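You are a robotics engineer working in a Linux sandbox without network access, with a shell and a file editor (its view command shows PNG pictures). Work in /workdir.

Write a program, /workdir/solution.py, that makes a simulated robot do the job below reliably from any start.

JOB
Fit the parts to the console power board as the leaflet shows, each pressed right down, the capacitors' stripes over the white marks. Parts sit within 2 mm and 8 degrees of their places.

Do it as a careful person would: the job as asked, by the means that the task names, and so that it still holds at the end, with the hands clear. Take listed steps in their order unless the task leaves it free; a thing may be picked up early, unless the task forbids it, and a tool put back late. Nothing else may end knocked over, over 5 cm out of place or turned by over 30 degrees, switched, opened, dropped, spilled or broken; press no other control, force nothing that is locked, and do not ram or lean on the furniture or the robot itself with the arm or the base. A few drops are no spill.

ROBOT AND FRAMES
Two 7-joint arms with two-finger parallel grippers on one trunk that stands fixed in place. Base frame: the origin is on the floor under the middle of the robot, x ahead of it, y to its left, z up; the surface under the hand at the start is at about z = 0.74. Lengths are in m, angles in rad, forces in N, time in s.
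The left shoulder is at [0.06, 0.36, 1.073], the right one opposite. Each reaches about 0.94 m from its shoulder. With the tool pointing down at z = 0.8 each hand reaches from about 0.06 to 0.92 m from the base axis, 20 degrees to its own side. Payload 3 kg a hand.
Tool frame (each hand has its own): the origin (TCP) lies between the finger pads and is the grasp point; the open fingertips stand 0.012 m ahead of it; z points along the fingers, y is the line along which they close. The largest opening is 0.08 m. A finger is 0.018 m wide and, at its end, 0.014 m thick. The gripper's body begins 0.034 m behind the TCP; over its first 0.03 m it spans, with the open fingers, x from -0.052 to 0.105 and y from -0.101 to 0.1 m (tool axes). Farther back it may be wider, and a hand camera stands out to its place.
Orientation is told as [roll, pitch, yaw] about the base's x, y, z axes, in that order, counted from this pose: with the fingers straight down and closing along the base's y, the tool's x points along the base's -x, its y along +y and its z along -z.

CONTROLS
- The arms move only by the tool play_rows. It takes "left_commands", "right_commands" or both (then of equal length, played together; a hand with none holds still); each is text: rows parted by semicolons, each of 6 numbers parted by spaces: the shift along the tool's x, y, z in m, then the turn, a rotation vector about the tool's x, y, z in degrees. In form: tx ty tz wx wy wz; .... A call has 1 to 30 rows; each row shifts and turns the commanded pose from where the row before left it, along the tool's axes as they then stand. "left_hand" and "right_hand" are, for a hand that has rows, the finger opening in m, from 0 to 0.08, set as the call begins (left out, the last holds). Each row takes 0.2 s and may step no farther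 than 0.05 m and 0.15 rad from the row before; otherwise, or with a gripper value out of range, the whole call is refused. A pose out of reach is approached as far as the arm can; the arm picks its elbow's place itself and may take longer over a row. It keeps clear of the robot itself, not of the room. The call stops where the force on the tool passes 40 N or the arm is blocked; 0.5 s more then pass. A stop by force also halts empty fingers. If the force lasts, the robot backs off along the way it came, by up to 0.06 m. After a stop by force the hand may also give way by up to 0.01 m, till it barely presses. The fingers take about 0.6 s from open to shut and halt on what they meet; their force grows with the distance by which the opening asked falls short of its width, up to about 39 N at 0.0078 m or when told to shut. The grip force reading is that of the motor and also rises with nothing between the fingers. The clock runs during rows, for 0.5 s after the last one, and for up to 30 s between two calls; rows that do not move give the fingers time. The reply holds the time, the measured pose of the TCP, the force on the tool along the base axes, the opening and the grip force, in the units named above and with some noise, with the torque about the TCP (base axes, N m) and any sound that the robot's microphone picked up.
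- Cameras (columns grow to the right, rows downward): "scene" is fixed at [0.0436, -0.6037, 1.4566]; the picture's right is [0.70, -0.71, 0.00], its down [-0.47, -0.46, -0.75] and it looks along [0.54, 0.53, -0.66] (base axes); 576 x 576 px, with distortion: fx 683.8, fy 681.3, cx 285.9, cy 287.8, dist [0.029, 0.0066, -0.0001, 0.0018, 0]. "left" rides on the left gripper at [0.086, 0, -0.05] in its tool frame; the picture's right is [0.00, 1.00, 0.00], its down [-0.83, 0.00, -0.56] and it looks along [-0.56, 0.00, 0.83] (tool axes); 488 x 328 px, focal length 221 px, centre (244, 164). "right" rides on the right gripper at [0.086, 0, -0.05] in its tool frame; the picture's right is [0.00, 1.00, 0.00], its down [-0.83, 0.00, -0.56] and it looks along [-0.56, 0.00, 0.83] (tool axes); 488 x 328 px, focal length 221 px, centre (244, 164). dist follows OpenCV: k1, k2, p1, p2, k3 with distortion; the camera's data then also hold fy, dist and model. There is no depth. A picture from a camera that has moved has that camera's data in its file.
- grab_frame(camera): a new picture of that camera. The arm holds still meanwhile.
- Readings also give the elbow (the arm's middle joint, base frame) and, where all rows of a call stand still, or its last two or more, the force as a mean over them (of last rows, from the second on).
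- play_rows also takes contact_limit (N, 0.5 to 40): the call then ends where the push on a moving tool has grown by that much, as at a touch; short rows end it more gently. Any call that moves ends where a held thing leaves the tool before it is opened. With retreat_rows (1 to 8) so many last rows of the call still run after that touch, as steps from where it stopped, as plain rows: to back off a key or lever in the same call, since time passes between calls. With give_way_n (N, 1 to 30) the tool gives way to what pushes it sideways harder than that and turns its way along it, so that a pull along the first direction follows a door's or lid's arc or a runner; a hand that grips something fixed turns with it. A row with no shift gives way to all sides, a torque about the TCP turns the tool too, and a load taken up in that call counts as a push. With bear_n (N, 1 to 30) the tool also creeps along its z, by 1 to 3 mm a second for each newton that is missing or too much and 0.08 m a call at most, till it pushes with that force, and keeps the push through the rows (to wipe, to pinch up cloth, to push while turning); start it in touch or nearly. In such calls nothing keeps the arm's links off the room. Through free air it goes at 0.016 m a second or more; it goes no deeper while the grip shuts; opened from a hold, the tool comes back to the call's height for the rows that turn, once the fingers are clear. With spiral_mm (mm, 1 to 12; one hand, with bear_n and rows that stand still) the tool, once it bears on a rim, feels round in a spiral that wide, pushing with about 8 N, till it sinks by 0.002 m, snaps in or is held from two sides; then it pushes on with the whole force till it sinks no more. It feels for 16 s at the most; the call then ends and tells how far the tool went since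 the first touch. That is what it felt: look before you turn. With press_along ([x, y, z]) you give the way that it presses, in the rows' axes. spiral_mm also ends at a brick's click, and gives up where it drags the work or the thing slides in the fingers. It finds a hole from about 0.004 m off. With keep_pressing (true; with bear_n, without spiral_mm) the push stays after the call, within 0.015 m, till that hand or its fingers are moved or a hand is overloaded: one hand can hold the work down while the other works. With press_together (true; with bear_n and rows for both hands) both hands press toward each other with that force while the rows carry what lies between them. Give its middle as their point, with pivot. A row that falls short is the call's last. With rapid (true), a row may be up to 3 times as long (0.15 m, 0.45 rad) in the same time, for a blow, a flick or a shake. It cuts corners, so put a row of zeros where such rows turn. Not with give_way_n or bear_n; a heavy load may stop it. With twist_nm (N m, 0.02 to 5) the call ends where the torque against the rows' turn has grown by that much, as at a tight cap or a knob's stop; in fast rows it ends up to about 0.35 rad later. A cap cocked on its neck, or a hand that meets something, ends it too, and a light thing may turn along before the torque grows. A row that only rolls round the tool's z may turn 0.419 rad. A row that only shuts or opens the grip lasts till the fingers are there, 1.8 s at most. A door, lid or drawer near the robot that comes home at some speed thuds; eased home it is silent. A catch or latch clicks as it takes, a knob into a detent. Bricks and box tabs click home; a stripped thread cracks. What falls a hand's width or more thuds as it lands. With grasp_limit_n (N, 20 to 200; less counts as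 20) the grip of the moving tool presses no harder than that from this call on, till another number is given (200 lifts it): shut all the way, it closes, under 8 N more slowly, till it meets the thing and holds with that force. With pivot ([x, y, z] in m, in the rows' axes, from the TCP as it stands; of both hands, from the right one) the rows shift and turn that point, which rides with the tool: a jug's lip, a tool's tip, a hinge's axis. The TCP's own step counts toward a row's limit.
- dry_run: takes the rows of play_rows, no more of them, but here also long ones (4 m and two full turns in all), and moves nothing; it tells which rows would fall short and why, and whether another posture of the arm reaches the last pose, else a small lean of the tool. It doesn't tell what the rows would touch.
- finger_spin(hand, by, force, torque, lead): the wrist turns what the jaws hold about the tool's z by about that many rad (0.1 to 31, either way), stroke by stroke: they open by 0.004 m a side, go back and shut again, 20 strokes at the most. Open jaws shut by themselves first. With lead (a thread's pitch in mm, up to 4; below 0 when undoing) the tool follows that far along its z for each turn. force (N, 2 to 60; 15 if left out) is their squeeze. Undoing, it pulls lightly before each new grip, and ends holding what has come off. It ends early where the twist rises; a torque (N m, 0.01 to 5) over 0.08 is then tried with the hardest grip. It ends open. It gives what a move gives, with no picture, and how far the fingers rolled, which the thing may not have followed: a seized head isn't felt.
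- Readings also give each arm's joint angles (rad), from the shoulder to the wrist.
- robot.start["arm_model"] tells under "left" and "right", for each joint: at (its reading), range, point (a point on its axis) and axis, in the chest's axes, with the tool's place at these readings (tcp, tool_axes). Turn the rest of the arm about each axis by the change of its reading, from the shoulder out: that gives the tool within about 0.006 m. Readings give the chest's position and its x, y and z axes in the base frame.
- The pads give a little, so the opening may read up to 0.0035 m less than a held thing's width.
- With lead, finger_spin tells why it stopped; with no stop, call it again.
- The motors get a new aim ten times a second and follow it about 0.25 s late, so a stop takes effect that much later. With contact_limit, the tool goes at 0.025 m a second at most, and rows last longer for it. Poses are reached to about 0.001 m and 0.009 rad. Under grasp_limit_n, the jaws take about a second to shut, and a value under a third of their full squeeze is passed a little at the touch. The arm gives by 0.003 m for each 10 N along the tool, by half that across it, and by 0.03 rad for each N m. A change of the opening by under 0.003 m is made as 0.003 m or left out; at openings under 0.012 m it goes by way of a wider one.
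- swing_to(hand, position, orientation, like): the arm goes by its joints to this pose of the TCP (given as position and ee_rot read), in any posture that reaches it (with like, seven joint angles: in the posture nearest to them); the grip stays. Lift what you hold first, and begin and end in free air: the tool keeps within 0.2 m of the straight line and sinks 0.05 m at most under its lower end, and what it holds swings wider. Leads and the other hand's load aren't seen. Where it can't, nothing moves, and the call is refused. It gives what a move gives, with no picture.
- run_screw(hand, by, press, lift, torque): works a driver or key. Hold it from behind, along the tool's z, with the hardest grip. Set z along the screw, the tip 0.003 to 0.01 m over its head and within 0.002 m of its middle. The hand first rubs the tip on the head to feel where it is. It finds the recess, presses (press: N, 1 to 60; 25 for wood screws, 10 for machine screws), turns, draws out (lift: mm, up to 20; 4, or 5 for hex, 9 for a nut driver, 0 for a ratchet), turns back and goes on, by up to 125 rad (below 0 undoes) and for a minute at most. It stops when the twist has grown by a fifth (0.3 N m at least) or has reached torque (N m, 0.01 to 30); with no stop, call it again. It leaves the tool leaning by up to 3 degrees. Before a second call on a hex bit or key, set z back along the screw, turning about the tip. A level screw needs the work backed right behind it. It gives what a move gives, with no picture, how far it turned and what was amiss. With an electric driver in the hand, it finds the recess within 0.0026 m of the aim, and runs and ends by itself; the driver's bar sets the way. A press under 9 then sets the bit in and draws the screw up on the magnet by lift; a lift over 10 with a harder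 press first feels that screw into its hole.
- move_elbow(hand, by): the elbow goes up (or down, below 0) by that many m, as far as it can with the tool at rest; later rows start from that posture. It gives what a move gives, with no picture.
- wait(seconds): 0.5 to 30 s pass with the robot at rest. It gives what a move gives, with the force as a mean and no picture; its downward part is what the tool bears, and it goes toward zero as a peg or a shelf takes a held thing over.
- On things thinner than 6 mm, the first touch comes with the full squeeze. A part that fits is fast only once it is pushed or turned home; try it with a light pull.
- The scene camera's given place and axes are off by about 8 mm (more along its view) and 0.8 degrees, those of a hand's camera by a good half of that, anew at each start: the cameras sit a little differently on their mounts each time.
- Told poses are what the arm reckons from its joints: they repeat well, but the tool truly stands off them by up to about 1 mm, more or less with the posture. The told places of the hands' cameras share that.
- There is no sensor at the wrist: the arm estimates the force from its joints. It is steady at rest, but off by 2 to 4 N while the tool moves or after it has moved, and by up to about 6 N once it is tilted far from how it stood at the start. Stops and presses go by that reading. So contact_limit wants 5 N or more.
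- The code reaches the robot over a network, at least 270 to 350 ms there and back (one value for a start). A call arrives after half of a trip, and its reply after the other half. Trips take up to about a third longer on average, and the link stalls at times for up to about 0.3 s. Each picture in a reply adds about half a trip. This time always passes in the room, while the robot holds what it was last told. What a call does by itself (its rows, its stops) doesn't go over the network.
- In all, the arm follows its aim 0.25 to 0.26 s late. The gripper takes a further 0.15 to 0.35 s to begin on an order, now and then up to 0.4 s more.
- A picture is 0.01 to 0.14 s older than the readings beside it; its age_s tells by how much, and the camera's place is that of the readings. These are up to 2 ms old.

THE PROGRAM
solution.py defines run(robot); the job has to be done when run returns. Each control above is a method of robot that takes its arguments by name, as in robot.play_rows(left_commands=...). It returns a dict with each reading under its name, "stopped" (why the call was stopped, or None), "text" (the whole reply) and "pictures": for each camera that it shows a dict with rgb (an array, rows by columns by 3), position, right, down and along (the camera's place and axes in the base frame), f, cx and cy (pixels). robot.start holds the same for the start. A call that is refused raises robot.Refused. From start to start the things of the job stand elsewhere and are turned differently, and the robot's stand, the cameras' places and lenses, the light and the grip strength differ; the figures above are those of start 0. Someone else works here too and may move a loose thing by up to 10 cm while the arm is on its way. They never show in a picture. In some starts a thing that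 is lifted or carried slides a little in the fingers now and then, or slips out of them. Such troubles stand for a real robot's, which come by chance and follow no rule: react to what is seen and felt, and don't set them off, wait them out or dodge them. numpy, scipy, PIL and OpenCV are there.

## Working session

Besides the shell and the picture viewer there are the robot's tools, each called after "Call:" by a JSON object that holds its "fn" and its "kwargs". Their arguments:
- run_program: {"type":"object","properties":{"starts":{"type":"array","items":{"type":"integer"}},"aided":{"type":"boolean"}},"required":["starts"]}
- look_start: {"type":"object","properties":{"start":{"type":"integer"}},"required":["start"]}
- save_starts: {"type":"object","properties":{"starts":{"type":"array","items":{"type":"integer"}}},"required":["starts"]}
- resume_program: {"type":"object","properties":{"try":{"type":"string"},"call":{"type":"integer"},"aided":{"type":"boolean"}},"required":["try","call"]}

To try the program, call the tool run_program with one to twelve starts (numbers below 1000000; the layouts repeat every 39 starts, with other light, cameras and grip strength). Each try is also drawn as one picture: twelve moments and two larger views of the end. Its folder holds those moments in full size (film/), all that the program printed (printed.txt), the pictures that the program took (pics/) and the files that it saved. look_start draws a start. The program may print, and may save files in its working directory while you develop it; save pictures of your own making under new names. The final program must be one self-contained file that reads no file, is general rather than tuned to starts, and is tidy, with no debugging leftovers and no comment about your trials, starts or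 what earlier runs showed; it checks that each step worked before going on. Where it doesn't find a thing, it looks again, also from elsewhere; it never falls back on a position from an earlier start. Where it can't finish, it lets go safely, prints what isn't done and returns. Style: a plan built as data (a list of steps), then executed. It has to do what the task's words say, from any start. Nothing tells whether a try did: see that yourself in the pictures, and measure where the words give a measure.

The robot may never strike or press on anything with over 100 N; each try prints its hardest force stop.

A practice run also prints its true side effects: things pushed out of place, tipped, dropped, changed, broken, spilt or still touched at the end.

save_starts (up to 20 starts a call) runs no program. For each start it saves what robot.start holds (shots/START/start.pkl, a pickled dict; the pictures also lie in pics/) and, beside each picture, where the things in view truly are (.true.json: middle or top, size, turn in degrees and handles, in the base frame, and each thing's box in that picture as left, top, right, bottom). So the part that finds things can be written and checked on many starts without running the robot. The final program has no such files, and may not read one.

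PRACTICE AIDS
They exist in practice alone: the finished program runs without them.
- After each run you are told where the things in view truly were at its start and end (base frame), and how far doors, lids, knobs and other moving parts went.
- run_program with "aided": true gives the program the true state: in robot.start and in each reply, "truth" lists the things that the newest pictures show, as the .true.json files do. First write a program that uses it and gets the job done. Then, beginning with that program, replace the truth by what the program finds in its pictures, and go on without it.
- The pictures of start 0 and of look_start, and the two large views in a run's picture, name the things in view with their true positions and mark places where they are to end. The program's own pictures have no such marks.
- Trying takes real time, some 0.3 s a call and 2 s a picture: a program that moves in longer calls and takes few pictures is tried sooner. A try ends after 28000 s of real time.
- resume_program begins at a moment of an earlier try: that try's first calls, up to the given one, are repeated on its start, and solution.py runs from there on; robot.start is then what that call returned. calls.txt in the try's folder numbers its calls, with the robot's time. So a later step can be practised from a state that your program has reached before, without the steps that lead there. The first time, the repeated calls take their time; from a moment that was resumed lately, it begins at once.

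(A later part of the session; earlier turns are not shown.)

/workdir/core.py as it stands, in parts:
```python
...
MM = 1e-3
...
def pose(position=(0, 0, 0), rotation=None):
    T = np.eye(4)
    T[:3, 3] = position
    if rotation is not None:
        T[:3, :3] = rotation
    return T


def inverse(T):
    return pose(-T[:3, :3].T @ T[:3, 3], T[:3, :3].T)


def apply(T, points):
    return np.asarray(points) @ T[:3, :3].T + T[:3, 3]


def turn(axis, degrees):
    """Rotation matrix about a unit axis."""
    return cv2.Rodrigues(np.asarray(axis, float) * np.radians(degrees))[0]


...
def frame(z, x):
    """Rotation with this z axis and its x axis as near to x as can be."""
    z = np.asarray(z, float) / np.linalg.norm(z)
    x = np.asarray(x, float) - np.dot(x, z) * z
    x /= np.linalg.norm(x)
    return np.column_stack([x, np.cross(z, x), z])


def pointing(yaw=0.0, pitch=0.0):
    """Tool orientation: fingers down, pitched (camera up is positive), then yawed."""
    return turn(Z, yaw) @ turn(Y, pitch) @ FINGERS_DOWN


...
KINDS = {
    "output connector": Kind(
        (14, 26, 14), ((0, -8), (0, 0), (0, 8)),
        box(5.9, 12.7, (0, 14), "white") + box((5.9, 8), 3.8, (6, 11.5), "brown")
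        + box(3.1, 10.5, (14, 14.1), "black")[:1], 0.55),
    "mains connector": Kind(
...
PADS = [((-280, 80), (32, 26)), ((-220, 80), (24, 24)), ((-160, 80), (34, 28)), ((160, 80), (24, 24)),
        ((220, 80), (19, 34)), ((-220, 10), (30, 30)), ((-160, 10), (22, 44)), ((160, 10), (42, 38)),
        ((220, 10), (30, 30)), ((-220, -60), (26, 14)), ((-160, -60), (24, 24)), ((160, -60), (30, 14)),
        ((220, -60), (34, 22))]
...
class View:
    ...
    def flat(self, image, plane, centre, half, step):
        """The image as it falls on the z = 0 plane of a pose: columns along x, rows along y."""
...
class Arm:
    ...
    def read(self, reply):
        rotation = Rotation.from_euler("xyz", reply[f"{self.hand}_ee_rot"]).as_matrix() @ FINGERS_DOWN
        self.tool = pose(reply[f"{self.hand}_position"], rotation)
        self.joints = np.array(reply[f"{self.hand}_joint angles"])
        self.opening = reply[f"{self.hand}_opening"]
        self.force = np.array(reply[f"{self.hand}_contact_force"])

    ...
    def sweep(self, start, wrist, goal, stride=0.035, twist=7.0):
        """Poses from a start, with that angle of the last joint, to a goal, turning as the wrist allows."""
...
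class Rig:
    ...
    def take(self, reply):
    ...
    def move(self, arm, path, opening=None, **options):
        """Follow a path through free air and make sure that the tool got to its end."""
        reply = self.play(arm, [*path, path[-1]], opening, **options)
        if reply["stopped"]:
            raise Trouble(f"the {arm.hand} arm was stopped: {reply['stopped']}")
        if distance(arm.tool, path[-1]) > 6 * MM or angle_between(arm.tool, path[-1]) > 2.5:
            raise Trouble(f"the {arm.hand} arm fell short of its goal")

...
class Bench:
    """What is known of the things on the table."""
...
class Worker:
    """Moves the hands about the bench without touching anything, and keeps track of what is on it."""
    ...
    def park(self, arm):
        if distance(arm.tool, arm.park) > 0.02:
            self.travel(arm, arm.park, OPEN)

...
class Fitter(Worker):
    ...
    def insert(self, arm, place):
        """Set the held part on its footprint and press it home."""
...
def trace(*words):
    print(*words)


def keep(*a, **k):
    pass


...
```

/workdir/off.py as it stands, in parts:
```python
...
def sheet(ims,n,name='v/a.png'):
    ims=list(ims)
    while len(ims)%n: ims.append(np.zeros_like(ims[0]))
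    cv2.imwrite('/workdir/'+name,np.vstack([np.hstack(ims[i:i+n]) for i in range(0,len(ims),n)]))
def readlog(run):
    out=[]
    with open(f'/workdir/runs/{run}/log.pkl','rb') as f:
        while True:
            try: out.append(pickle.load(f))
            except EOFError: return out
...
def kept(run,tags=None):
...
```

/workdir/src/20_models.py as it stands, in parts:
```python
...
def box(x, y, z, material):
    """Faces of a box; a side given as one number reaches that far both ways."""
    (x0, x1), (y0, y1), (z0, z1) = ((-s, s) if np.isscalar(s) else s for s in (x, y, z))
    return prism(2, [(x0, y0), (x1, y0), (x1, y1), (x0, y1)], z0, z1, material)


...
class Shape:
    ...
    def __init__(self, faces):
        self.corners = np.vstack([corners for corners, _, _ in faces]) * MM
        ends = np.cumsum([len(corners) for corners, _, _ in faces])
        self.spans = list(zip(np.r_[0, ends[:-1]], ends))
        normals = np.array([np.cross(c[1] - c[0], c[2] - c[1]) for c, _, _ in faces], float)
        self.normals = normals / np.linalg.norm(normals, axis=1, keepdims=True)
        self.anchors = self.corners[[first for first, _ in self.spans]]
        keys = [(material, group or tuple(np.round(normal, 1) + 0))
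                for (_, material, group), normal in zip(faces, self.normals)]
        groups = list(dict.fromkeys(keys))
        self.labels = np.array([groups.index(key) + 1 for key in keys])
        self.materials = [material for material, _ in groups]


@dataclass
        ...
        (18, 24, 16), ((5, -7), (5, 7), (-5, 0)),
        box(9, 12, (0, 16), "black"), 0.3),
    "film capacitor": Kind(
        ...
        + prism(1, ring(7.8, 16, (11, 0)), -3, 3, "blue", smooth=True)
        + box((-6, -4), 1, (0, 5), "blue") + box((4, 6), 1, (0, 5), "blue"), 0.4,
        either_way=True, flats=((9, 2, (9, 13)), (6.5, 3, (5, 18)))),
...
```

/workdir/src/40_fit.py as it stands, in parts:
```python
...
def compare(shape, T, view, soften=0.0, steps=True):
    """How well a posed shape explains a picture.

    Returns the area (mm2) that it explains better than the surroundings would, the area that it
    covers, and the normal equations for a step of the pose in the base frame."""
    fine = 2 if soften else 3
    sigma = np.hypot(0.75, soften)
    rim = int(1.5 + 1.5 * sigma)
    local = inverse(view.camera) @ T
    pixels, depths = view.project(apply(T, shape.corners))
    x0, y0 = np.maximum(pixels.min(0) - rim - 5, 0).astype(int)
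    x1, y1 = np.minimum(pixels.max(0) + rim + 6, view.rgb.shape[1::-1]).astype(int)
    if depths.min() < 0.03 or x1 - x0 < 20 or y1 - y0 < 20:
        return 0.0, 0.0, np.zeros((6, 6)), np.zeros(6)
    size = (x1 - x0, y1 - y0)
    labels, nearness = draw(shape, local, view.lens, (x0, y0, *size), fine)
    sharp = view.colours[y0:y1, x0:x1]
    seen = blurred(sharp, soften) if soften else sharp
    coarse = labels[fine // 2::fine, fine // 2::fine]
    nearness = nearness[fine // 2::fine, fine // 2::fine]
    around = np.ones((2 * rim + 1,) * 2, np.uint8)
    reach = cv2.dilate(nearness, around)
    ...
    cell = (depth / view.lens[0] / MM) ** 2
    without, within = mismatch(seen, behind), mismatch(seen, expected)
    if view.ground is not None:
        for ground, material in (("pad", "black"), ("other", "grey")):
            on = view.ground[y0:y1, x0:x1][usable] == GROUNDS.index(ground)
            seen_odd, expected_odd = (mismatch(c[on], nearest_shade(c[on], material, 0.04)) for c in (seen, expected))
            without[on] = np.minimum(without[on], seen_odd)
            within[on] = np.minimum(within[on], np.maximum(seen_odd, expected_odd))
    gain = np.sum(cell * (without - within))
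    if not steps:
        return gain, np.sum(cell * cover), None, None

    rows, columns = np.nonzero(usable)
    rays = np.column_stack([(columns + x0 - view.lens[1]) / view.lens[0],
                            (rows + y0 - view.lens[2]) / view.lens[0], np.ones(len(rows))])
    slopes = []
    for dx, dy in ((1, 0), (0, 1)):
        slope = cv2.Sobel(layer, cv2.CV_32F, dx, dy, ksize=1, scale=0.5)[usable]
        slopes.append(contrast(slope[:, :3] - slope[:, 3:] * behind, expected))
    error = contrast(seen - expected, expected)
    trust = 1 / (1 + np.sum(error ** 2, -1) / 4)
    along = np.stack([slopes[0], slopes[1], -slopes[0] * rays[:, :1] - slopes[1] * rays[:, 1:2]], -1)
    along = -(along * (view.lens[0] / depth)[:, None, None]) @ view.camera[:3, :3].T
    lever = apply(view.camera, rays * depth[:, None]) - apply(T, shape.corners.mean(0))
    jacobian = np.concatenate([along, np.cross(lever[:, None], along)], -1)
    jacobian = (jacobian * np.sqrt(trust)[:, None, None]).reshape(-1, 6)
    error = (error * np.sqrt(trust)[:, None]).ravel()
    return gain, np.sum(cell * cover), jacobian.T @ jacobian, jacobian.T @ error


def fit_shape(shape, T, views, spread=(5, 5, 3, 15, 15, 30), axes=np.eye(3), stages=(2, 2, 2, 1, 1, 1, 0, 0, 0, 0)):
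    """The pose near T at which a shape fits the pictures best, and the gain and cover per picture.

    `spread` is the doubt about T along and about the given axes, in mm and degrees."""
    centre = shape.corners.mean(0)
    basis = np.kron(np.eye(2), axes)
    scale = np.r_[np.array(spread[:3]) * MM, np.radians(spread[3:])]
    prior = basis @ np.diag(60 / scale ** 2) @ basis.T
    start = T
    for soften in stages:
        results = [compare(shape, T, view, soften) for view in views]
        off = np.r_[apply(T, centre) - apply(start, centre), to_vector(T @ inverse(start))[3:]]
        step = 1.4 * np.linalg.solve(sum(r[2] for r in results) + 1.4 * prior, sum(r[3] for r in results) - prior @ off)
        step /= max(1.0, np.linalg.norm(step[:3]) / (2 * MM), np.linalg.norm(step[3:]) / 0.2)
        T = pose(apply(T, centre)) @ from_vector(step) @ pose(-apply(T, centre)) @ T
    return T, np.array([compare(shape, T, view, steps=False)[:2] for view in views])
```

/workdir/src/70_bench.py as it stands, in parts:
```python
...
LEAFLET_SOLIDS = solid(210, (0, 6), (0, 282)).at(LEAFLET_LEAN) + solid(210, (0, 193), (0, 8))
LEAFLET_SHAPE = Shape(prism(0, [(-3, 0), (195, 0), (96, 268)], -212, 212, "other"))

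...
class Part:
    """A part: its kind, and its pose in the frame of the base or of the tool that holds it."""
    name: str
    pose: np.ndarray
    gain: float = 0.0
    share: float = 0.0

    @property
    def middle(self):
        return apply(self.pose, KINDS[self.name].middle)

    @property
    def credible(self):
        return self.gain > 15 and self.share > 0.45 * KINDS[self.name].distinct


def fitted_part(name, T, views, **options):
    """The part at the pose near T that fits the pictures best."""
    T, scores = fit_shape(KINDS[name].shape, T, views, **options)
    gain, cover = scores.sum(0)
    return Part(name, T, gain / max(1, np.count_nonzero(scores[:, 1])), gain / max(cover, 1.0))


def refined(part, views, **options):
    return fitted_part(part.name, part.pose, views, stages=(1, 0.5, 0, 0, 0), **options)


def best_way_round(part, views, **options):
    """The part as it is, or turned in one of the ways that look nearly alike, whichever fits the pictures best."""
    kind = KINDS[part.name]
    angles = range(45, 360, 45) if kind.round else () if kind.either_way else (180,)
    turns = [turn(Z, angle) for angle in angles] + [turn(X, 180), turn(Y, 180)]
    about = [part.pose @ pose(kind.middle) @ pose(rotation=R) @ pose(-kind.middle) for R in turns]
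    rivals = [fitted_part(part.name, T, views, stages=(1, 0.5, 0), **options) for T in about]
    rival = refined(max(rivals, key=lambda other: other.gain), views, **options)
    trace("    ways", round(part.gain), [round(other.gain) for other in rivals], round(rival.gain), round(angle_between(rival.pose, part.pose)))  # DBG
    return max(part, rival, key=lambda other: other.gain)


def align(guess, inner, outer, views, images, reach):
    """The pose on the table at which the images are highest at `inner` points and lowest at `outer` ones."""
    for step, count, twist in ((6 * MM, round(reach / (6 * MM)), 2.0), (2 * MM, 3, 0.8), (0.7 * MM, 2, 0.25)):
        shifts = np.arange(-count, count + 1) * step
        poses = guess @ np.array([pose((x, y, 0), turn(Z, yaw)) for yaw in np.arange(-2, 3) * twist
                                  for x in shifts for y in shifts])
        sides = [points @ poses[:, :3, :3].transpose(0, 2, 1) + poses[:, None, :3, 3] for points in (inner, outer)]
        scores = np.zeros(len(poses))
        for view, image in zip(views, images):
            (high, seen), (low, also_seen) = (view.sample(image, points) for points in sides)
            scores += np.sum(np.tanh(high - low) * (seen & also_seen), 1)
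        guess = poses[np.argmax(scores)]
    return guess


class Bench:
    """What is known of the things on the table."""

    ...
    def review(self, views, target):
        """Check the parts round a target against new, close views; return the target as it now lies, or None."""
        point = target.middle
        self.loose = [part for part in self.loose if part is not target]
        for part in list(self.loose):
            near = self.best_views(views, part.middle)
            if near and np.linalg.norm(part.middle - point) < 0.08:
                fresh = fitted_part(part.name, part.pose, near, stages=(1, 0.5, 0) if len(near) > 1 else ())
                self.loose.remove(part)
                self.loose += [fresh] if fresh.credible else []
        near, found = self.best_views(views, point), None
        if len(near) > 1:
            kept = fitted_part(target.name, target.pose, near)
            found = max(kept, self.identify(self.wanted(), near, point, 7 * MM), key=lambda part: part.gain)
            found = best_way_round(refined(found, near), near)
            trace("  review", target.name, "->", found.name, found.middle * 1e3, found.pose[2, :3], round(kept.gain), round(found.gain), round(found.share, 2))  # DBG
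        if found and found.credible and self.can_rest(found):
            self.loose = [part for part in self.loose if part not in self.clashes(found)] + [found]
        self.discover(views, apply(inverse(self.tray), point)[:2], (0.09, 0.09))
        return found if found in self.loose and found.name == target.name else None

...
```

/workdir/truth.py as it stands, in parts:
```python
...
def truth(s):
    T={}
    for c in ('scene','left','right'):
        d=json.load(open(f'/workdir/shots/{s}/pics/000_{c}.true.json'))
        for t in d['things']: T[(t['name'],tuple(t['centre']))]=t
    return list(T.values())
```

View /workdir/v/b.png

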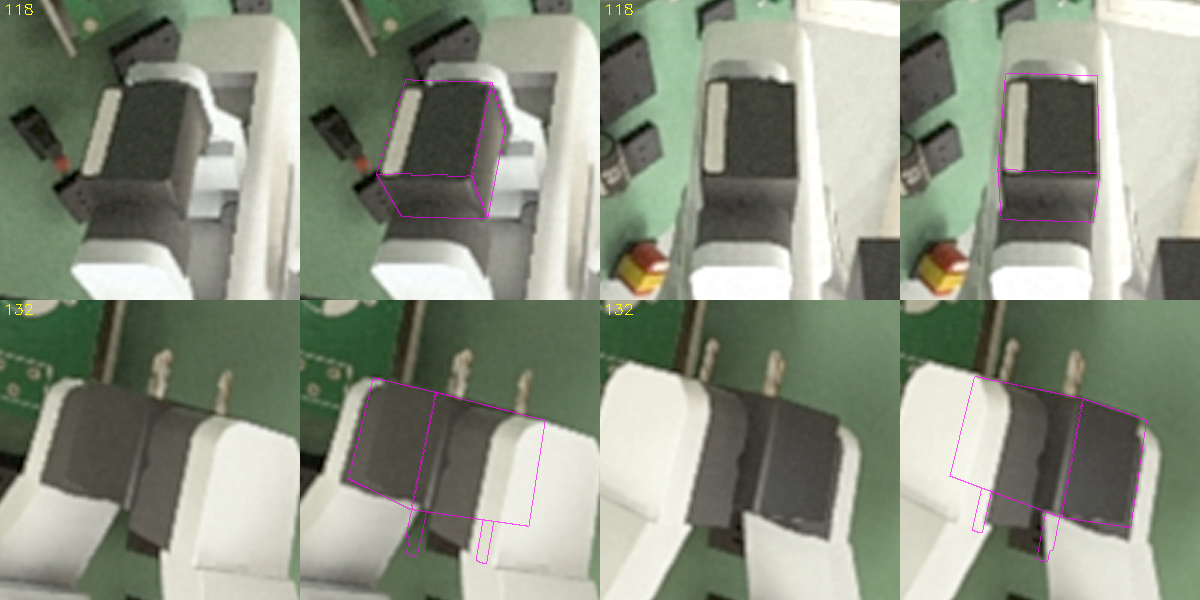

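View /workdir/v/a.png

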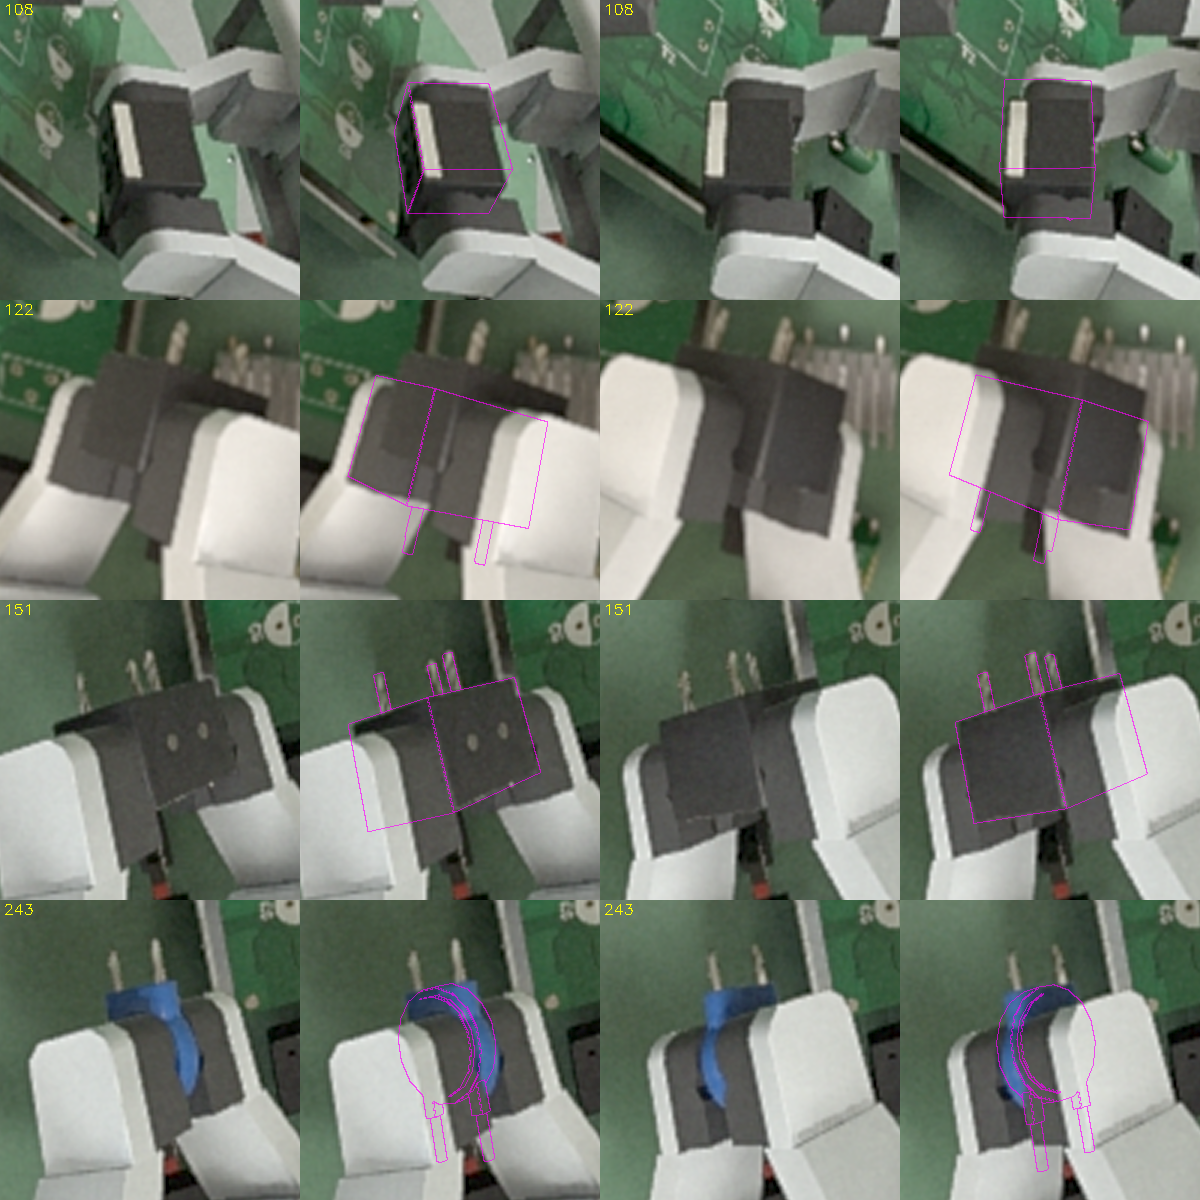

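```bash
cd /workdir && cat truth.py t13.py t20.py | head -90; tail -3 runs/011_start4/trace.txt | cut -c1-100; ls -la runs/011_start4 | head -20; python3 - <<'E'
from truth import truth
import json
t=truth(4)
for x in (t if isinstance(t,list) else t.values()): print(x)
E
```

```text
import json
def truth(s):
    T={}
    for c in ('scene','left','right'):
        d=json.load(open(f'/workdir/shots/{s}/pics/000_{c}.true.json'))
        for t in d['things']: T[(t['name'],tuple(t['centre']))]=t
    return list(T.values())
from sv import *
ORDER=['J2','J1','C1','RV1','D1','L1','T1','C5','C4','C6','Q1','C2','C3']
for run in [a for a in sys.argv[1:] if a!='-v']:
    B,_=pickle.load(open(f'runs/{run}/bench.pkl','rb')); W=Worker(Replay(run,False)); out=[]; t00=time.time()
    for place in ORDER:
        t0=time.time(); P=Planner(B,W.arms,place); t1=time.time()
        C=[(P.choose(p),p) for p in B.loose if p.name==PLACES[place][0]]
        if not C: out.append(place+':none'); B.fitted.append(place); continue
        (c,arm,g),p=min(C,key=lambda x:x[0][0])
        out.append(f'{place}:{c:.1f}')
        if '-v' in sys.argv and g:
            _,_,tk=best_pair([g],P.finals[OTHER[arm.hand]],0.0026)
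            print(place,'%.2f'%c,arm.hand,'up',p.pose[2,:3].round(1),'A',g.pose[:3,3]*1e3,g.pose[:3,2],'h%.2f o%.0f/%.0f'%(g.hold,g.opening*1e3,g.width*1e3),'B',tk and (tk.pose[:3,3]*1e3,tk.pose[:3,0],'h%.2f'%tk.hold),'%.1f %.1f'%(t1-t0,time.time()-t1))
        B.loose.remove(p); B.fitted.append(place)
    print(run,' '.join(out),'%.0fs'%(time.time()-t00),flush=True)
from off import *
import scipy.optimize as so
cv2.setNumThreads(1)
D=[(t,V,th) for run in ('010_start0','010_start4') for t,c,V,th in kept(run,['measure','review'])]
def model(p):
    x0,x1,y,h,sx0,sx1,sy,l=p
    return Kind((14,26,14),((0,-8),(0,0),(0,8)),box((x0,x1),y,(0,h),"white")+box((x1,x1+l),3.8,(6,11.5),"brown")+box((sx0,sx1),sy,(h,h+.1),"black")[:1],0.55)
def total(p):
    k=model(p); g=0
    for t,V,th in D:
        b=th['before']; T=b.pose
        if t=='measure': o=grip_freedom(b); o['spread']=(4,4,4,.3,.3,.3)
        else: o=dict(spread=(4,4,4,.3,.3,5))
        T,s=fit_shape(k.shape,T,V,stages=(1,0.5,0,0),**o); g+=s[:,0].mean()
    return g/len(D)
p=np.array([-7,7,13,14,-3.7,3.7,10.5,1.2]); best=total(p); print(best)
for step in (0.8,0.4):
  for i in range(len(p)):
    for s in (step,-step):
        while True:
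            q=p.copy(); q[i]+=s; g=total(q)
            if g>best: p,best=q,g
            else: break
  print(p,best,flush=True)
TypeError: 'int' object is not iterable

[287 666s cpu66] end
total 19940
drwxr-xr-x  4 agent agent     4096 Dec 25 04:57 .
drwxr-xr-x 18 agent agent     4096 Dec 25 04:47 ..
-rw-r--r--  1 agent agent     6220 Jan  1  1970 calls.txt
drwxr-xr-x  2 agent agent     4096 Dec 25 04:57 film
-rw-r--r--  1 agent agent  1278252 Jan  1  1970 film.png
-rw-r--r--  1 agent agent   855388 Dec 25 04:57 keep.pkl
-rw-r--r--  1 agent agent 18100245 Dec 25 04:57 log.pkl
drwxr-xr-x  2 agent agent     4096 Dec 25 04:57 pics
-rw-r--r--  1 agent agent      101 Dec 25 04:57 printed.txt
-rw-r--r--  1 agent agent   111672 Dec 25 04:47 solution.py
-rw-r--r--  1 agent agent    20646 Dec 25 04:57 trace.txt
{'name': 'mains connector', 'centre': [0.375, 0.189, 0.757], 'size': [0.018, 0.024, 0.023], 'yaw': 109.0, 'tilt': 90, 'foot_top_z': [0.748, 0.766]}
{'name': 'disc varistor', 'centre': [0.365, 0.13, 0.763], 'size': [0.018, 0.006, 0.027], 'yaw': -90.0, 'tilt': 0, 'foot_top_z': [0.75, 0.777]}
{'name': 'film capacitor', 'centre': [0.538, -0.296, 0.753], 'size': [0.026, 0.011, 0.026], 'yaw': 161.0, 'tilt': 90, 'foot_top_z': [0.748, 0.759], 'box': [186, 19, 209, 47]}
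{'name': 'copper choke', 'centre': [0.302, 0.121, 0.758], 'size': [0.026, 0.02, 0.032], 'yaw': -66.0, 'tilt': 90, 'foot_top_z': [0.748, 0.768]}
{'name': 'bridge rectifier', 'centre': [0.365, -0.25, 0.763], 'size': [0.022, 0.006, 0.026], 'yaw': 90.0, 'tilt': 0, 'foot_top_z': [0.75, 0.776]}
{'name': 'large capacitor', 'centre': [0.445, 0.176, 0.759], 'size': [0.022, 0.022, 0.043], 'yaw': 77.0, 'tilt': 90, 'foot_top_z': [0.745, 0.773]}
{'name': 'large capacitor', 'centre': [0.408, -0.326, 0.759], 'size': [0.022, 0.022, 0.043], 'yaw': -177.0, 'tilt': 90, 'foot_top_z': [0.746, 0.772]}
{'name': 'transistor heat sink', 'centre': [0.346, -0.011, 0.756], 'size': [0.036, 0.016, 0.039], 'yaw': -169.0, 'tilt': 90, 'foot_top_z': [0.748, 0.764]}
{'name': 'transformer', 'centre': [0.473, -0.392, 0.765], 'size': [0.034, 0.03, 0.035], 'yaw': -163.0, 'tilt': 0, 'foot_top_z': [0.748, 0.783]}
{'name': 'small capacitor', 'centre': [0.537, 0.219, 0.756], 'size': [0.016, 0.016, 0.032], 'yaw': -76.0, 'tilt': 90, 'foot_top_z': [0.746, 0.765]}
{'name': 'small capacitor', 'centre': [0.482, -0.241, 0.756], 'size': [0.016, 0.016, 0.032], 'yaw': 8.0, 'tilt': 90, 'foot_top_z': [0.746, 0.766]}
{'name': 'small capacitor', 'centre': [0.325, 0.06, 0.756], 'size': [0.016, 0.016, 0.032], 'yaw': -1.0, 'tilt': 90, 'foot_top_z': [0.747, 0.765]}
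{'name': 'output connector', 'centre': [0.351, -0.057, 0.755], 'size': [0.014, 0.026, 0.021], 'yaw': 131.0, 'tilt': 90, 'foot_top_z': [0.748, 0.762]}
{'name': 'leaflet', 'centre': [0.683, -0.037, 0.873], 'size': [0.42, 0.193, 0.265], 'yaw': -90.0, 'tilt': 0, 'foot_top_z': [0.74, 1.005], 'box': [229, 70, 488, 308]}
{'name': 'console power board', 'centre': [0.465, -0.09, 0.757], 'size': [0.238, 0.138, 0.018], 'yaw': -90.0, 'tilt': 0, 'foot_top_z': [0.748, 0.766], 'box': [262, 0, 455, 30]}
{'name': 'green job tray', 'centre': [0.425, -0.09, 0.767], 'size': [0.66, 0.3, 0.054], 'yaw': -90.0, 'tilt': 0, 'foot_top_z': [0.74, 0.794], 'box': [97, 0, 488, 62]}
```

```bash
cd /workdir && python3 - <<'E'
from truth import truth
from collections import Counter, defaultdict
D=defaultdict(Counter)
for s in range(39):
    for t in truth(s):
        if t['name'] in ('leaflet','console power board','green job tray'): continue
        D[t['name']][(round(t['tilt']/10)*10, round(t['foot_top_z'][0]*500)*2 if t['tilt']<20 or t['tilt']>160 else round((t['foot_top_z'][1]-0.748)*500)*2)]+=1
for k,v in D.items(): print(k,dict(v))
E
```

```text
mains connector {(180, 740): 3, (90, 18): 29, (90, 10): 5, (90, 16): 1, (90, 20): 1}
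disc varistor {(0, 750): 39}
film capacitor {(0, 750): 5, (90, 12): 30, (100, 16): 4}
copper choke {(90, 20): 35, (90, 12): 2, (10, 748): 1, (70, 20): 1}
bridge rectifier {(0, 750): 39}
large capacitor {(90, 18): 1, (90, 24): 29, (90, 22): 26, (90, 26): 13, (90, 28): 1, (0, 750): 6, (0, 752): 2}
transistor heat sink {(90, 16): 35, (110, 22): 1, (100, 20): 1, (90, 20): 1, (110, 18): 1}
transformer {(0, 748): 36, (10, 746): 1, (90, 22): 1, (40, 42): 1}
small capacitor {(90, 12): 5, (90, 18): 58, (90, 16): 28, (90, 20): 7, (90, 10): 2, (0, 750): 16, (60, 20): 1}
output connector {(90, 14): 36, (100, 20): 1, (180, 740): 1, (50, 12): 1}
```

```bash
cd /workdir && cat t15.py; cat sv.py | head -40
```

```text
# feasibility of picking the cans on all layouts, from the truth
from sv import *
W=Worker(Replay('008_start0',False))
import collections
n=collections.Counter()
for s in map(int,sys.argv[1:]):
    T=truth(s); g=lambda n:[t for t in T if t['name']==n]
    c=g('console power board')[0]['centre']; B=Bench(pose((c[0],c[1],0.766),turn(Z,-90)))
    lf=g('leaflet')[0]['centre']; B.leaflet=pose((lf[0]-0.0965,lf[1],0.74),turn(Z,-90)); B.leaflet_found=True
    B.fitted=['J2','J1','C1','RV1','D1','L1','T1']
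    out=[]
    for name,place in (('small capacitor','C4'),('large capacitor','C3')):
        P=Planner(B,W.arms,place)
        for t in g(name):
            if t['tilt']<30: continue
            res=[]
            for sg in (1,-1):
                a=np.radians(t['yaw']+90*sg); ax=np.array([np.cos(a),np.sin(a),0])
                p=Part(name,pose(np.array(t['centre'])-ax*(KINDS[name].size[2]-7)/2*MM,frame(ax,Z))); B.loose=[p]
                res.append(P.choose(p)[0])
            n[tuple(sorted('inf' if np.isinf(r) else 'end' if r>7.5 else 'set' if r>6 else 'ok' for r in res))]+=1
            if max(res)>7.5: out.append(f"{name[:5]} {(apply(inverse(B.tray),t['centre'])*1e3).round()} yaw{t['yaw']:.0f} t{t['tilt']} {np.round(res,1)}")
    print(s,'; '.join(out),flush=True)
print(n)
# offline survey evaluation
from off import *
import os
from truth import truth
cv2.setNumThreads(1)
def survey(run,verbose=False):
    rp=Replay(run,False); W=Worker(rp)
    V=views_of(run)
    for v in V: v.hidden=finger_nearness(v,v.tool,v.opening)
    b,sc=search_board(V[0],0.765); s=sight_board(V[0],b)[2]
    W.bench=Bench(pose((*s[:2,3],0.765),frame(Z,s[:3,0])))
    V=V[1:21]
    wide=[v for v in V if v.camera[2,3]>0.985][:10]; close=[v for v in V if v.camera[2,3]<=0.985 and v.call<=wide[-1].call]
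    core.trace=(lambda *a:print(*a)) if verbose else (lambda *a:None)
    W.take_stock(close,wide)
    return W,close,wide
def report(run,W):
    T=truth(int(run.split('start')[1])%39); left=list(W.bench.loose); out=[]; errs=[]
    for t in T:
        c=np.array(t['centre'])
        if t['name']=='leaflet': out.append('leaf %s'%((apply(W.bench.leaflet,[0,0.0965,0])-c)[:2]*1e3).round())
        if 'tray' in t['name']: out.append('tray %s'%((W.bench.tray[:3,3]-[*c[:2],0.748])*1e3).round(1))
        if t['name'] not in KINDS: continue
        m=[p for p in left if np.linalg.norm(p.middle-c)<0.014]
        if not m: out.append(f"MISS {t['name']} {c*1e3} {t['tilt']}"); continue
        p=m[0]; left.remove(p)
        e=(apply(p.pose,KINDS[p.name].middle-[0,0,0.0035])-c)*1e3; tilt=np.degrees(np.arccos(p.pose[2,2])); errs.append(np.linalg.norm(e))
        if p.name!=t['name']: out.append(f"WRONG {t['name']}->{p.name} {p.gain:.0f} {p.share:.2f}")
        elif np.linalg.norm(e)>3.5 or abs(tilt-t['tilt'])>15: out.append(f"OFF {p.name} {e.round()} tilt {tilt:.0f}/{t['tilt']}")
    for p in left: out.append(f"EXTRA {p.name} {(p.middle*1e3).round()} {p.gain:.0f} {p.share:.2f}")
    print(run,'err %.1f'%np.median(errs),'; '.join(out),flush=True)
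if __name__=='__main__':
    for run in [a for a in sys.argv[1:] if a!='-v']:
        t0=time.time(); W,close,wide=survey(run,'-v' in sys.argv); report(run,W)
        pickle.dump((W.bench,{a.hand:(a.mount,a.card) for a in W.arms}),open(f'runs/{run}/bench.pkl','wb'))
        if '-v' in sys.argv: print(time.time()-t0)
```

```bash
cd /workdir && cat > t21.py <<'E'
# top-view drawing of layouts from the truth
from sv import *
import matplotlib
E
python3 -c "import matplotlib" 2>&1; cat > t21.py <<'E'
from sv import *
ims=[]
for s in map(int,sys.argv[1:]):
    T=truth(s); c=[t for t in T if t['name']=='console power board'][0]['centre']; B=Bench(pose((c[0],c[1],0.766),turn(Z,-90)))
    sc=0.85; im=np.full((int(340*sc),int(700*sc),3),255,np.uint8)
    def px(p): p=np.asarray(p,float); return np.round(np.c_[(p[:,0]+350)*sc,(160-p[:,1])*sc]).astype(np.int32)
    def rect(c,h,a=0): return np.array(c)+(np.array([[-1,-1],[1,-1],[1,1],[-1,1]])*h)@turn(Z,a)[:2,:2].T
    cv2.polylines(im,[px(rect((0,0),(330,150)))],1,(0,150,0)); cv2.fillPoly(im,[px(rect((0,40),(119,69)))],(120,200,120))
    for m,sz in PADS: cv2.fillPoly(im,[px(rect(m,np.array(sz)/2))],(90,90,90))
    for t in T:
        if t['name'] not in KINDS: continue
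        m=apply(inverse(B.tray),t['centre'])[:2]*1e3; sz=np.array(t['size'])*500
        col=(0,0,255) if t['name']=='small capacitor' else (255,0,0) if t['name']=='large capacitor' else (0,140,200)
        if t['name'].endswith('capacitor') and t['name'][0] in 'sl' and t['tilt']>30: cv2.polylines(im,[px(rect(m,(sz[0],sz[2]),t['yaw']+90))],1,col,1)
        else: cv2.circle(im,tuple(px([m])[0]),int(max(sz[:2])*sc),col)
    cv2.putText(im,str(s),(5,20),0,0.7,(0,0,0)); ims.append(im)
sheet(ims,2)
E
python3 t21.py 0 1 7 20 24 28 10 27; python3 t15.py 0 1 7 20 24 28 10 27
```

```text
Traceback (most recent call last):
  File "<string>", line 1, in <module>
    import matplotlib
ModuleNotFoundError: No module named 'matplotlib'
0 small [-247.  200.    0.] yaw175 t90 [inf inf]
1 small [-192.   79.    8.] yaw-87 t90 [inf inf]
7 small [-279.  123.    8.] yaw136 t90 [inf inf]
20 small [143. 116.   8.] yaw-179 t90 [inf inf]
24 small [-259.  173.    0.] yaw1 t90 [inf inf]
28 small [-247.  171.    0.] yaw-29 t90 [inf inf]
10 small [-186.  114.    8.] yaw28 t90 [3.8 inf]
27 small [-139.  -12.    9.] yaw-111 t94 [inf 4.6]
Counter({('ok', 'ok'): 31, ('inf', 'inf'): 6, ('inf', 'ok'): 2})
```

View /workdir/v/a.png

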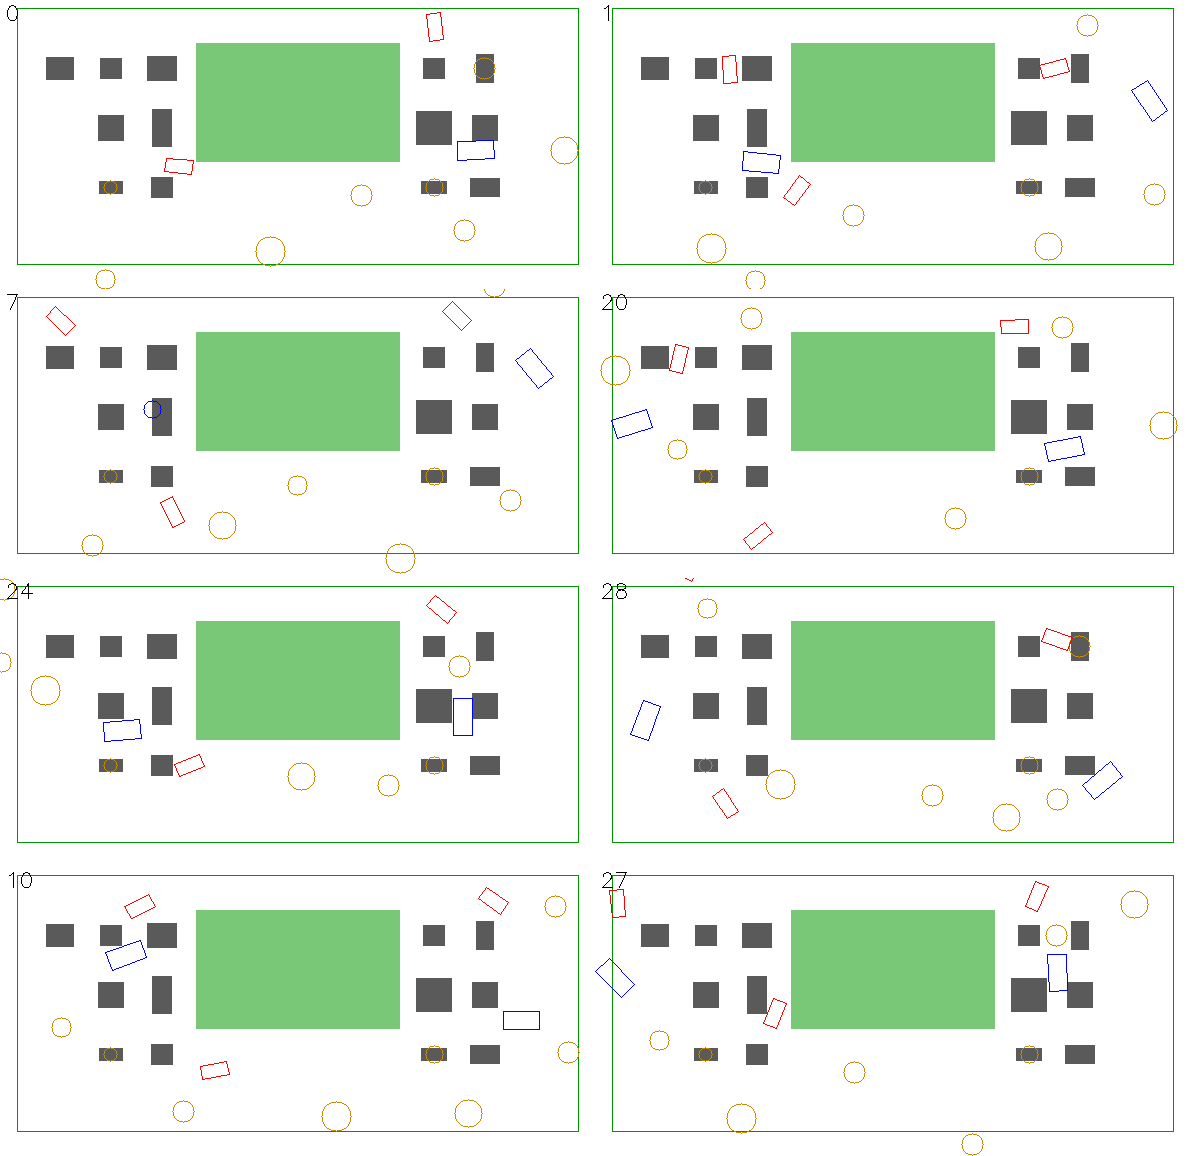

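```bash
cd /workdir && cat > t22.py <<'E'
# rectify faces of a part from kept views: t22.py RUN TAG CALL [before]
from off import *
def faces(p,V,sc=9):
    k=KINDS[p.name]; a,b,h=np.array(k.size)*[.5,.5,1]*MM; out=[]
    F={'+x':pose((a,0,h/2),frame(X,Y)),'-x':pose((-a,0,h/2),frame(-X,-Y)),'+y':pose((0,b,h/2),frame(Y,-X)),'-y':pose((0,-b,h/2),frame(-Y,X)),'top':pose((0,0,h)),'bot':pose((0,0,0),frame(-Z,X))}
    for v in V:
        for n,T in F.items():
            W=p.pose@T; d=v.camera[:3,3]-W[:3,3]
            if d@W[:3,2]/np.linalg.norm(d)<0.45: continue
            im=v.flat(v.rgb,W,(0,0),(0.016,0.016),MM/sc)[::-1]; im=(255*(im/255.)**0.6).astype(np.uint8)[...,::-1].copy()
            for t in range(-15,16,5):
                c=int((16+t)*sc); cv2.line(im,(c,0),(c,5+5*(t==0)),(0,255,255)); cv2.line(im,(0,c),(5+5*(t==0),c),(0,255,255))
            cv2.putText(im,f'{v.call} {n}',(12,24),0,0.5,(0,255,255)); out.append(im)
    return out
if __name__=='__main__':
    ims=[]
    for spec in sys.argv[1:]:
        run,tag,call,*w=spec.split(':')
        for t,c,V,th in kept(run,[tag]):
            if c==int(call): ims+=faces(th[w[0] if w else 'after'],V)
    sheet(ims[:12],4)
E
python3 t22.py 011_start4:measure:151 011_start0:measure:118 011_start4:hover:140 011_start4:measure:243:before
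```

```text
(no output)
```

View /workdir/v/a.png

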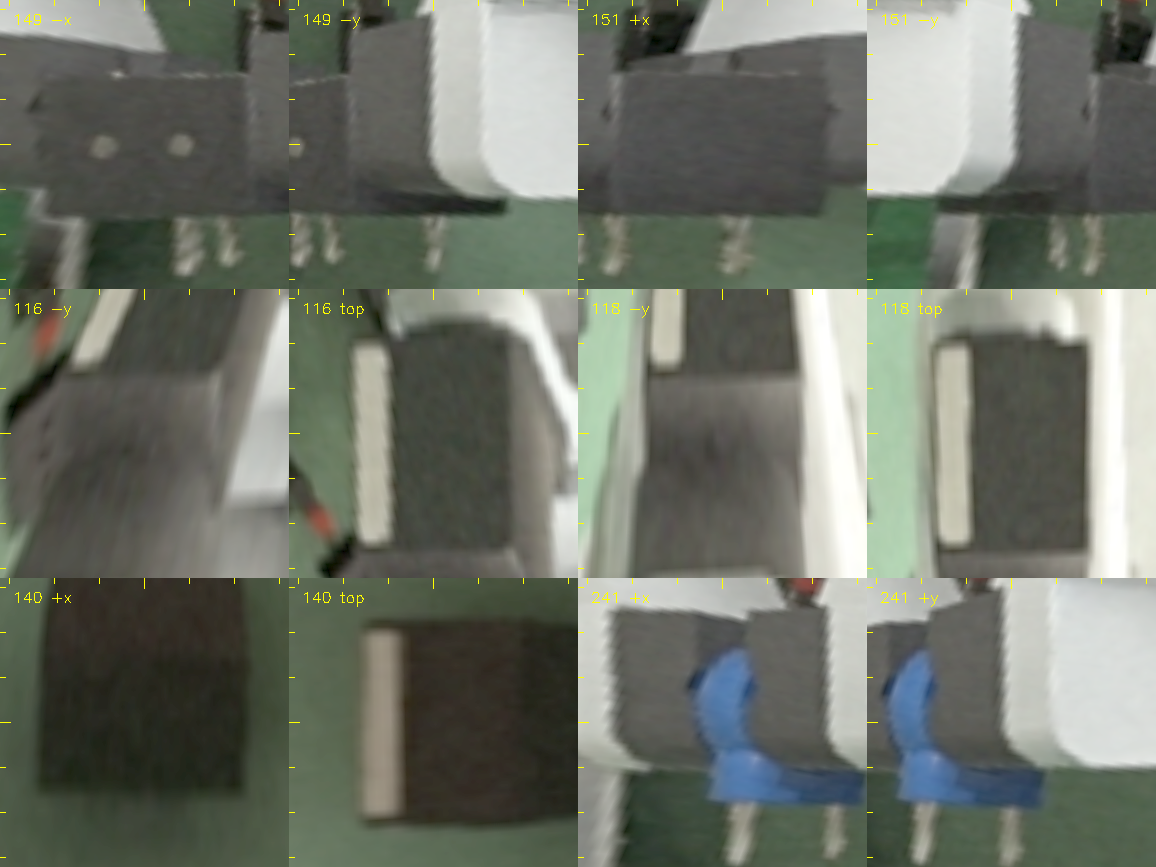

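```bash
cd /workdir && python3 - <<'E'
import re
def sub(fn, old, new, count=1):
    s=open('src/'+fn).read()
    assert s.count(old)>=1, (fn, old[:60])
    assert count!=1 or s.count(old)==1, (fn, 'multiple', old[:60])
    open('src/'+fn,'w').write(s.replace(old,new))
open('ed.py','w').write('''def sub(fn, old, new):
    s=open('/workdir/src/'+fn).read()
    assert s.count(old)==1, (fn, s.count(old), old[:70])
    open('/workdir/src/'+fn,'w').write(s.replace(old,new))
def block(fn, start, end, new):
    """replace from the line containing start up to (not including) the line containing end"""
    s=open('/workdir/src/'+fn).read()
    assert s.count(start)==1, (fn, s.count(start), start)
    i=s.index(start); i=s.rfind('\\n',0,i)+1
    j=len(s) if end is None else s.rfind('\\n',0,s.index(end,i+len(start)))+1
    open('/workdir/src/'+fn,'w').write(s[:i]+new+s[j:])
''')
from ed import *
sub('20_models.py','''box(9, 12, (0, 16), "black"), 0.3),''','''box(8.6, 11.6, (0, 15.7), "black") + box((-8.2, -4.2), 10.8, (15.7, 15.9), "white")[:1], 0.3),''')
sub('20_models.py','''        + box((-6, -4), 1, (0, 5), "blue") + box((4, 6), 1, (0, 5), "blue"), 0.4,''','''        + box(7, 2, (0, 5), "blue"), 0.4,''')
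sub('20_models.py','''        self.materials = [material for material, _ in groups]
''','''        self.materials = [material for material, _ in groups]
        self.is_pin = np.array([False] + [material == "pin" for material in self.materials], np.uint8)
''')
# compare returns a score vector
sub('40_fit.py','''    Returns the area (mm2) that it explains better than the surroundings would, the area that it
    covers, and the normal equations for a step of the pose in the base frame."""''','''    Returns four areas in mm2 (what it explains better than the surroundings would, what it covers, and
    the same two for its pins alone), and the normal equations for a step of the pose in the base frame."""''')
sub('40_fit.py','return 0.0, 0.0, np.zeros((6, 6)), np.zeros(6)','return np.zeros(4), np.zeros((6, 6)), np.zeros(6)')
sub('40_fit.py','''    gain = np.sum(cell * (without - within))
    if not steps:
        return gain, np.sum(cell * cover), None, None
''','''    by_pins = cv2.dilate(shape.is_pin[coarse], around[:3, :3])[usable]
    areas = np.array([np.sum(cell * values * where) for where in (1, by_pins) for values in (without - within, cover)])
    if not steps:
        return areas, None, None
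''')
sub('40_fit.py','return gain, np.sum(cell * cover), jacobian.T @ jacobian, jacobian.T @ error','return areas, jacobian.T @ jacobian, jacobian.T @ error')
sub('40_fit.py','and the gain and cover per picture.','and the areas of `compare` for each picture.')
sub('40_fit.py','sum(r[2] for r in results) + 1.4 * prior, sum(r[3] for r in results)','sum(r[1] for r in results) + 1.4 * prior, sum(r[2] for r in results)')
sub('40_fit.py','compare(shape, T, view, steps=False)[:2] for','compare(shape, T, view, steps=False)[0] for')
block('70_bench.py','    gain: float = 0.0','    @property\n    def middle','''    gain: float = 0.0           # the area (mm2) that it explains in a picture
    share: float = 0.0          # the same as a share of its outline
    pins: float = 0.0           # that share for its pins
    merit: float = 0.0          # the gain over all pictures, the pins counting fourfold
    lead: float = 0.0           # how much all pictures so far favour it over itself turned by half

''')
block('70_bench.py','def fitted_part','def align','''def fitted_part(name, T, views, **options):
    """The part at the pose near T that fits the pictures best."""
    T, areas = fit_shape(KINDS[name].shape, T, views, **options)
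    gain, cover, pin_gain, pin_cover = areas.sum(0)
    return Part(name, T, gain / max(1, np.count_nonzero(areas[:, 1])), gain / max(cover, 1.0),
                pin_gain / max(pin_cover, 10.0), gain + 3 * pin_gain)


def refined(part, views, **options):
    return fitted_part(part.name, part.pose, views, stages=(1, 0.5, 0, 0, 0), **options)


def turned(part, rotation):
    """The pose of a part after a turn about its middle, told in its own axes."""
    middle = KINDS[part.name].middle
    return part.pose @ pose(middle - rotation @ middle, rotation)


def best_turned(part, rotations, views, **options):
    """The part that fits the pictures best after one of these turns."""
    rivals = [fitted_part(part.name, turned(part, rotation), views, stages=(1, 0.5, 0), **options) for rotation in rotations]
    return refined(max(rivals, key=lambda rival: rival.merit), views, **options)


def best_way_round(part, before, views, **options):
    """The part as it is, or turned in one of the ways that look nearly alike; `before` is what was known of it."""
    kind = KINDS[part.name]
    if part.pins < 0.2:
        rival = best_turned(part, [turn(X, 180), turn(Y, 180)], views, **options)
        trace("    upside down?", round(part.merit), round(rival.merit), round(part.pins, 2), round(rival.pins, 2))  # DBG
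        part = rival if rival.merit > part.merit + 0.3 * before.lead else part
    if kind.round:
        rival = best_turned(part, [turn(Z, angle) for angle in (45, 90, 135, 225, 270, 315)], views, **options)
        part = rival if rival.merit > part.merit else part
    if kind.either_way:
        return replace(part, lead=SURE)
    rival = best_turned(part, [turn(Z, 180)], views, **options)
    same_axis = max(0.0, part.pose[:3, 2] @ before.pose[:3, 2])
    lead = part.merit - rival.merit + min(before.lead, 2 * SURE) * same_axis * (part.pose[:3, 0] @ before.pose[:3, 0])
    trace("    ways", round(part.merit), round(rival.merit), "had", round(before.lead), "now", round(lead))  # DBG
    return replace(part if lead > 0 else rival, lead=abs(lead))


''')
sub('70_bench.py','''LEAFLET_SHAPE =''','''SURE = 40.0                     # the lead from which it is clear which way round a part is
LEAFLET_SHAPE =''')
sub('70_bench.py','''            found = best_way_round(refined(found, near), near)''','''            found = best_way_round(refined(found, near), replace(target, lead=0.0), near)''')
E
grep -n "fit_shape" src/*.py | cut -c1-150; python3 - <<'E'
import sys; sys.path.insert(0,'/workdir')
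from off import *
for run in ('007_start10','006_start10','009_start0'):
  try:
    for n,a,r in readlog(run):
        if n in('dry_run','swing_to','move_elbow'): print(run,n,{k:str(v)[:60] for k,v in a.items()},{k:v for k,v in r.items() if k!='pictures'}); break
  except Exception as e: print(e)
E
ls runs; grep -l -E "dry_run|swing_to" runs/*/calls.txt
```

```text
src/40_fit.py:199:def fit_shape(shape, T, views, spread=(5, 5, 3, 15, 15, 30), axes=np.eye(3), stages=(2, 2, 2, 1, 1, 1, 0, 0, 0, 0)):
src/70_bench.py:39:    T, areas = fit_shape(KINDS[name].shape, T, views, **options)
src/80_work.py:164:        T, _ = fit_shape(finger_shape(view.opening), view.tool, [bare], (3, 3, 3, 0.01, 0.01, 0.01), stages=(2, 2, 1, 1, 0, 0))
too many values to unpack (expected 3)
[Errno 2] No such file or directory: '/workdir/runs/006_start10/log.pkl'
003_start6
004_start6
005_start1
005_start16
006_start6
007_start10
008_start0
008_start4
008_start6
008_start8
009_start0
009_start4
010_start0
010_start4
011_start0
011_start4
runs/007_start10/calls.txt
```

```bash
cd /workdir && grep -E "dry_run|swing_to" runs/007_start10/calls.txt | head -3 | cut -c1-300; grep -n -B1 -A3 "dry_run" runs/007_start10/solution.py | cut -c1-220 | head -30; grep -i -E "short|reach" runs/007_start10/printed.txt | head -8 | cut -c1-500
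```

```text
45 74.6 s dry_run
36-    b.move('left',grip=0.06,hold=5); b.shot('left','own')
37:    b.p(robot.dry_run(left_commands='0 0 0 0 0 100; 0.1 0 0 0 0 0; -0.9 0 0 0 0 0'))
```

```bash
cd /workdir && cat > build.sh <<'E'
#!/bin/sh
# core.py: importable offline; solution.py: with harness (dev, plus an optional experiment file) or stripped (final)
cd /workdir; cat src/*.py > core.py; printf '\n\ndef trace(*words):\n    print(*words)\n\n\ndef keep(*a, **k):\n    pass\n\n\n_state = {"cards": {}}\n' >> core.py
if [ "$1" = final ]; then cat src/*.py | grep -v '# DBG' > solution.py; else cat src/*.py harness.py $1 > solution.py; fi
python3 -c "import core"
E
cat > x1.py <<'E'

def _run(robot):
    W = Worker(robot); rig = W.rig; a = rig.arms["right"]
    def show(r): trace({k: v for k, v in r.items() if k not in ("pictures",) and not k.startswith(("left", "chest"))})
    t=_time.time(); show(robot.dry_run(right_commands="0 0 0.02 0 0 0; 0.02 0 0 0 0 0")); trace(_time.time()-t)
    show(robot.dry_run(right_commands="0 0 0.02 0 0 0; -0.9 0 0 0 0 0"))
    t=_time.time(); show(robot.dry_run(right_commands="; ".join(["0 0.01 0 0 0 8"] * 30))); trace(_time.time()-t)
    W.park(rig.arms["left"]); W.park(a); trace(a.joints, a.rest)
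    for goal in (pose((0.36, 0.14, 0.9), pointing(32)), pose((0.6, 0.0, 0.9), pointing(90)), a.park):
        rig.move(a, a.sweep(a.aim, a.joints[6], goal)); trace(a.joints)
    t=_time.time(); show(rig.take(robot.swing_to(hand="right", position=list(a.park[:3, 3]), orientation=[0, 0, 0], like=list(a.rest)))); trace(_time.time()-t)
    for goal in (pose((0.36, 0.14, 0.9), pointing(32)), pose((0.6, 0.0, 0.9), pointing(90))):
        rig.move(a, a.sweep(a.aim, a.joints[6], goal)); trace(a.joints)
        r = rig.take(robot.move_elbow(hand="right", by=0.3)); trace(a.joints, r["right_elbow"], r["time"], r["stopped"])
E
./build.sh x1.py
```

```text
(no output)
```

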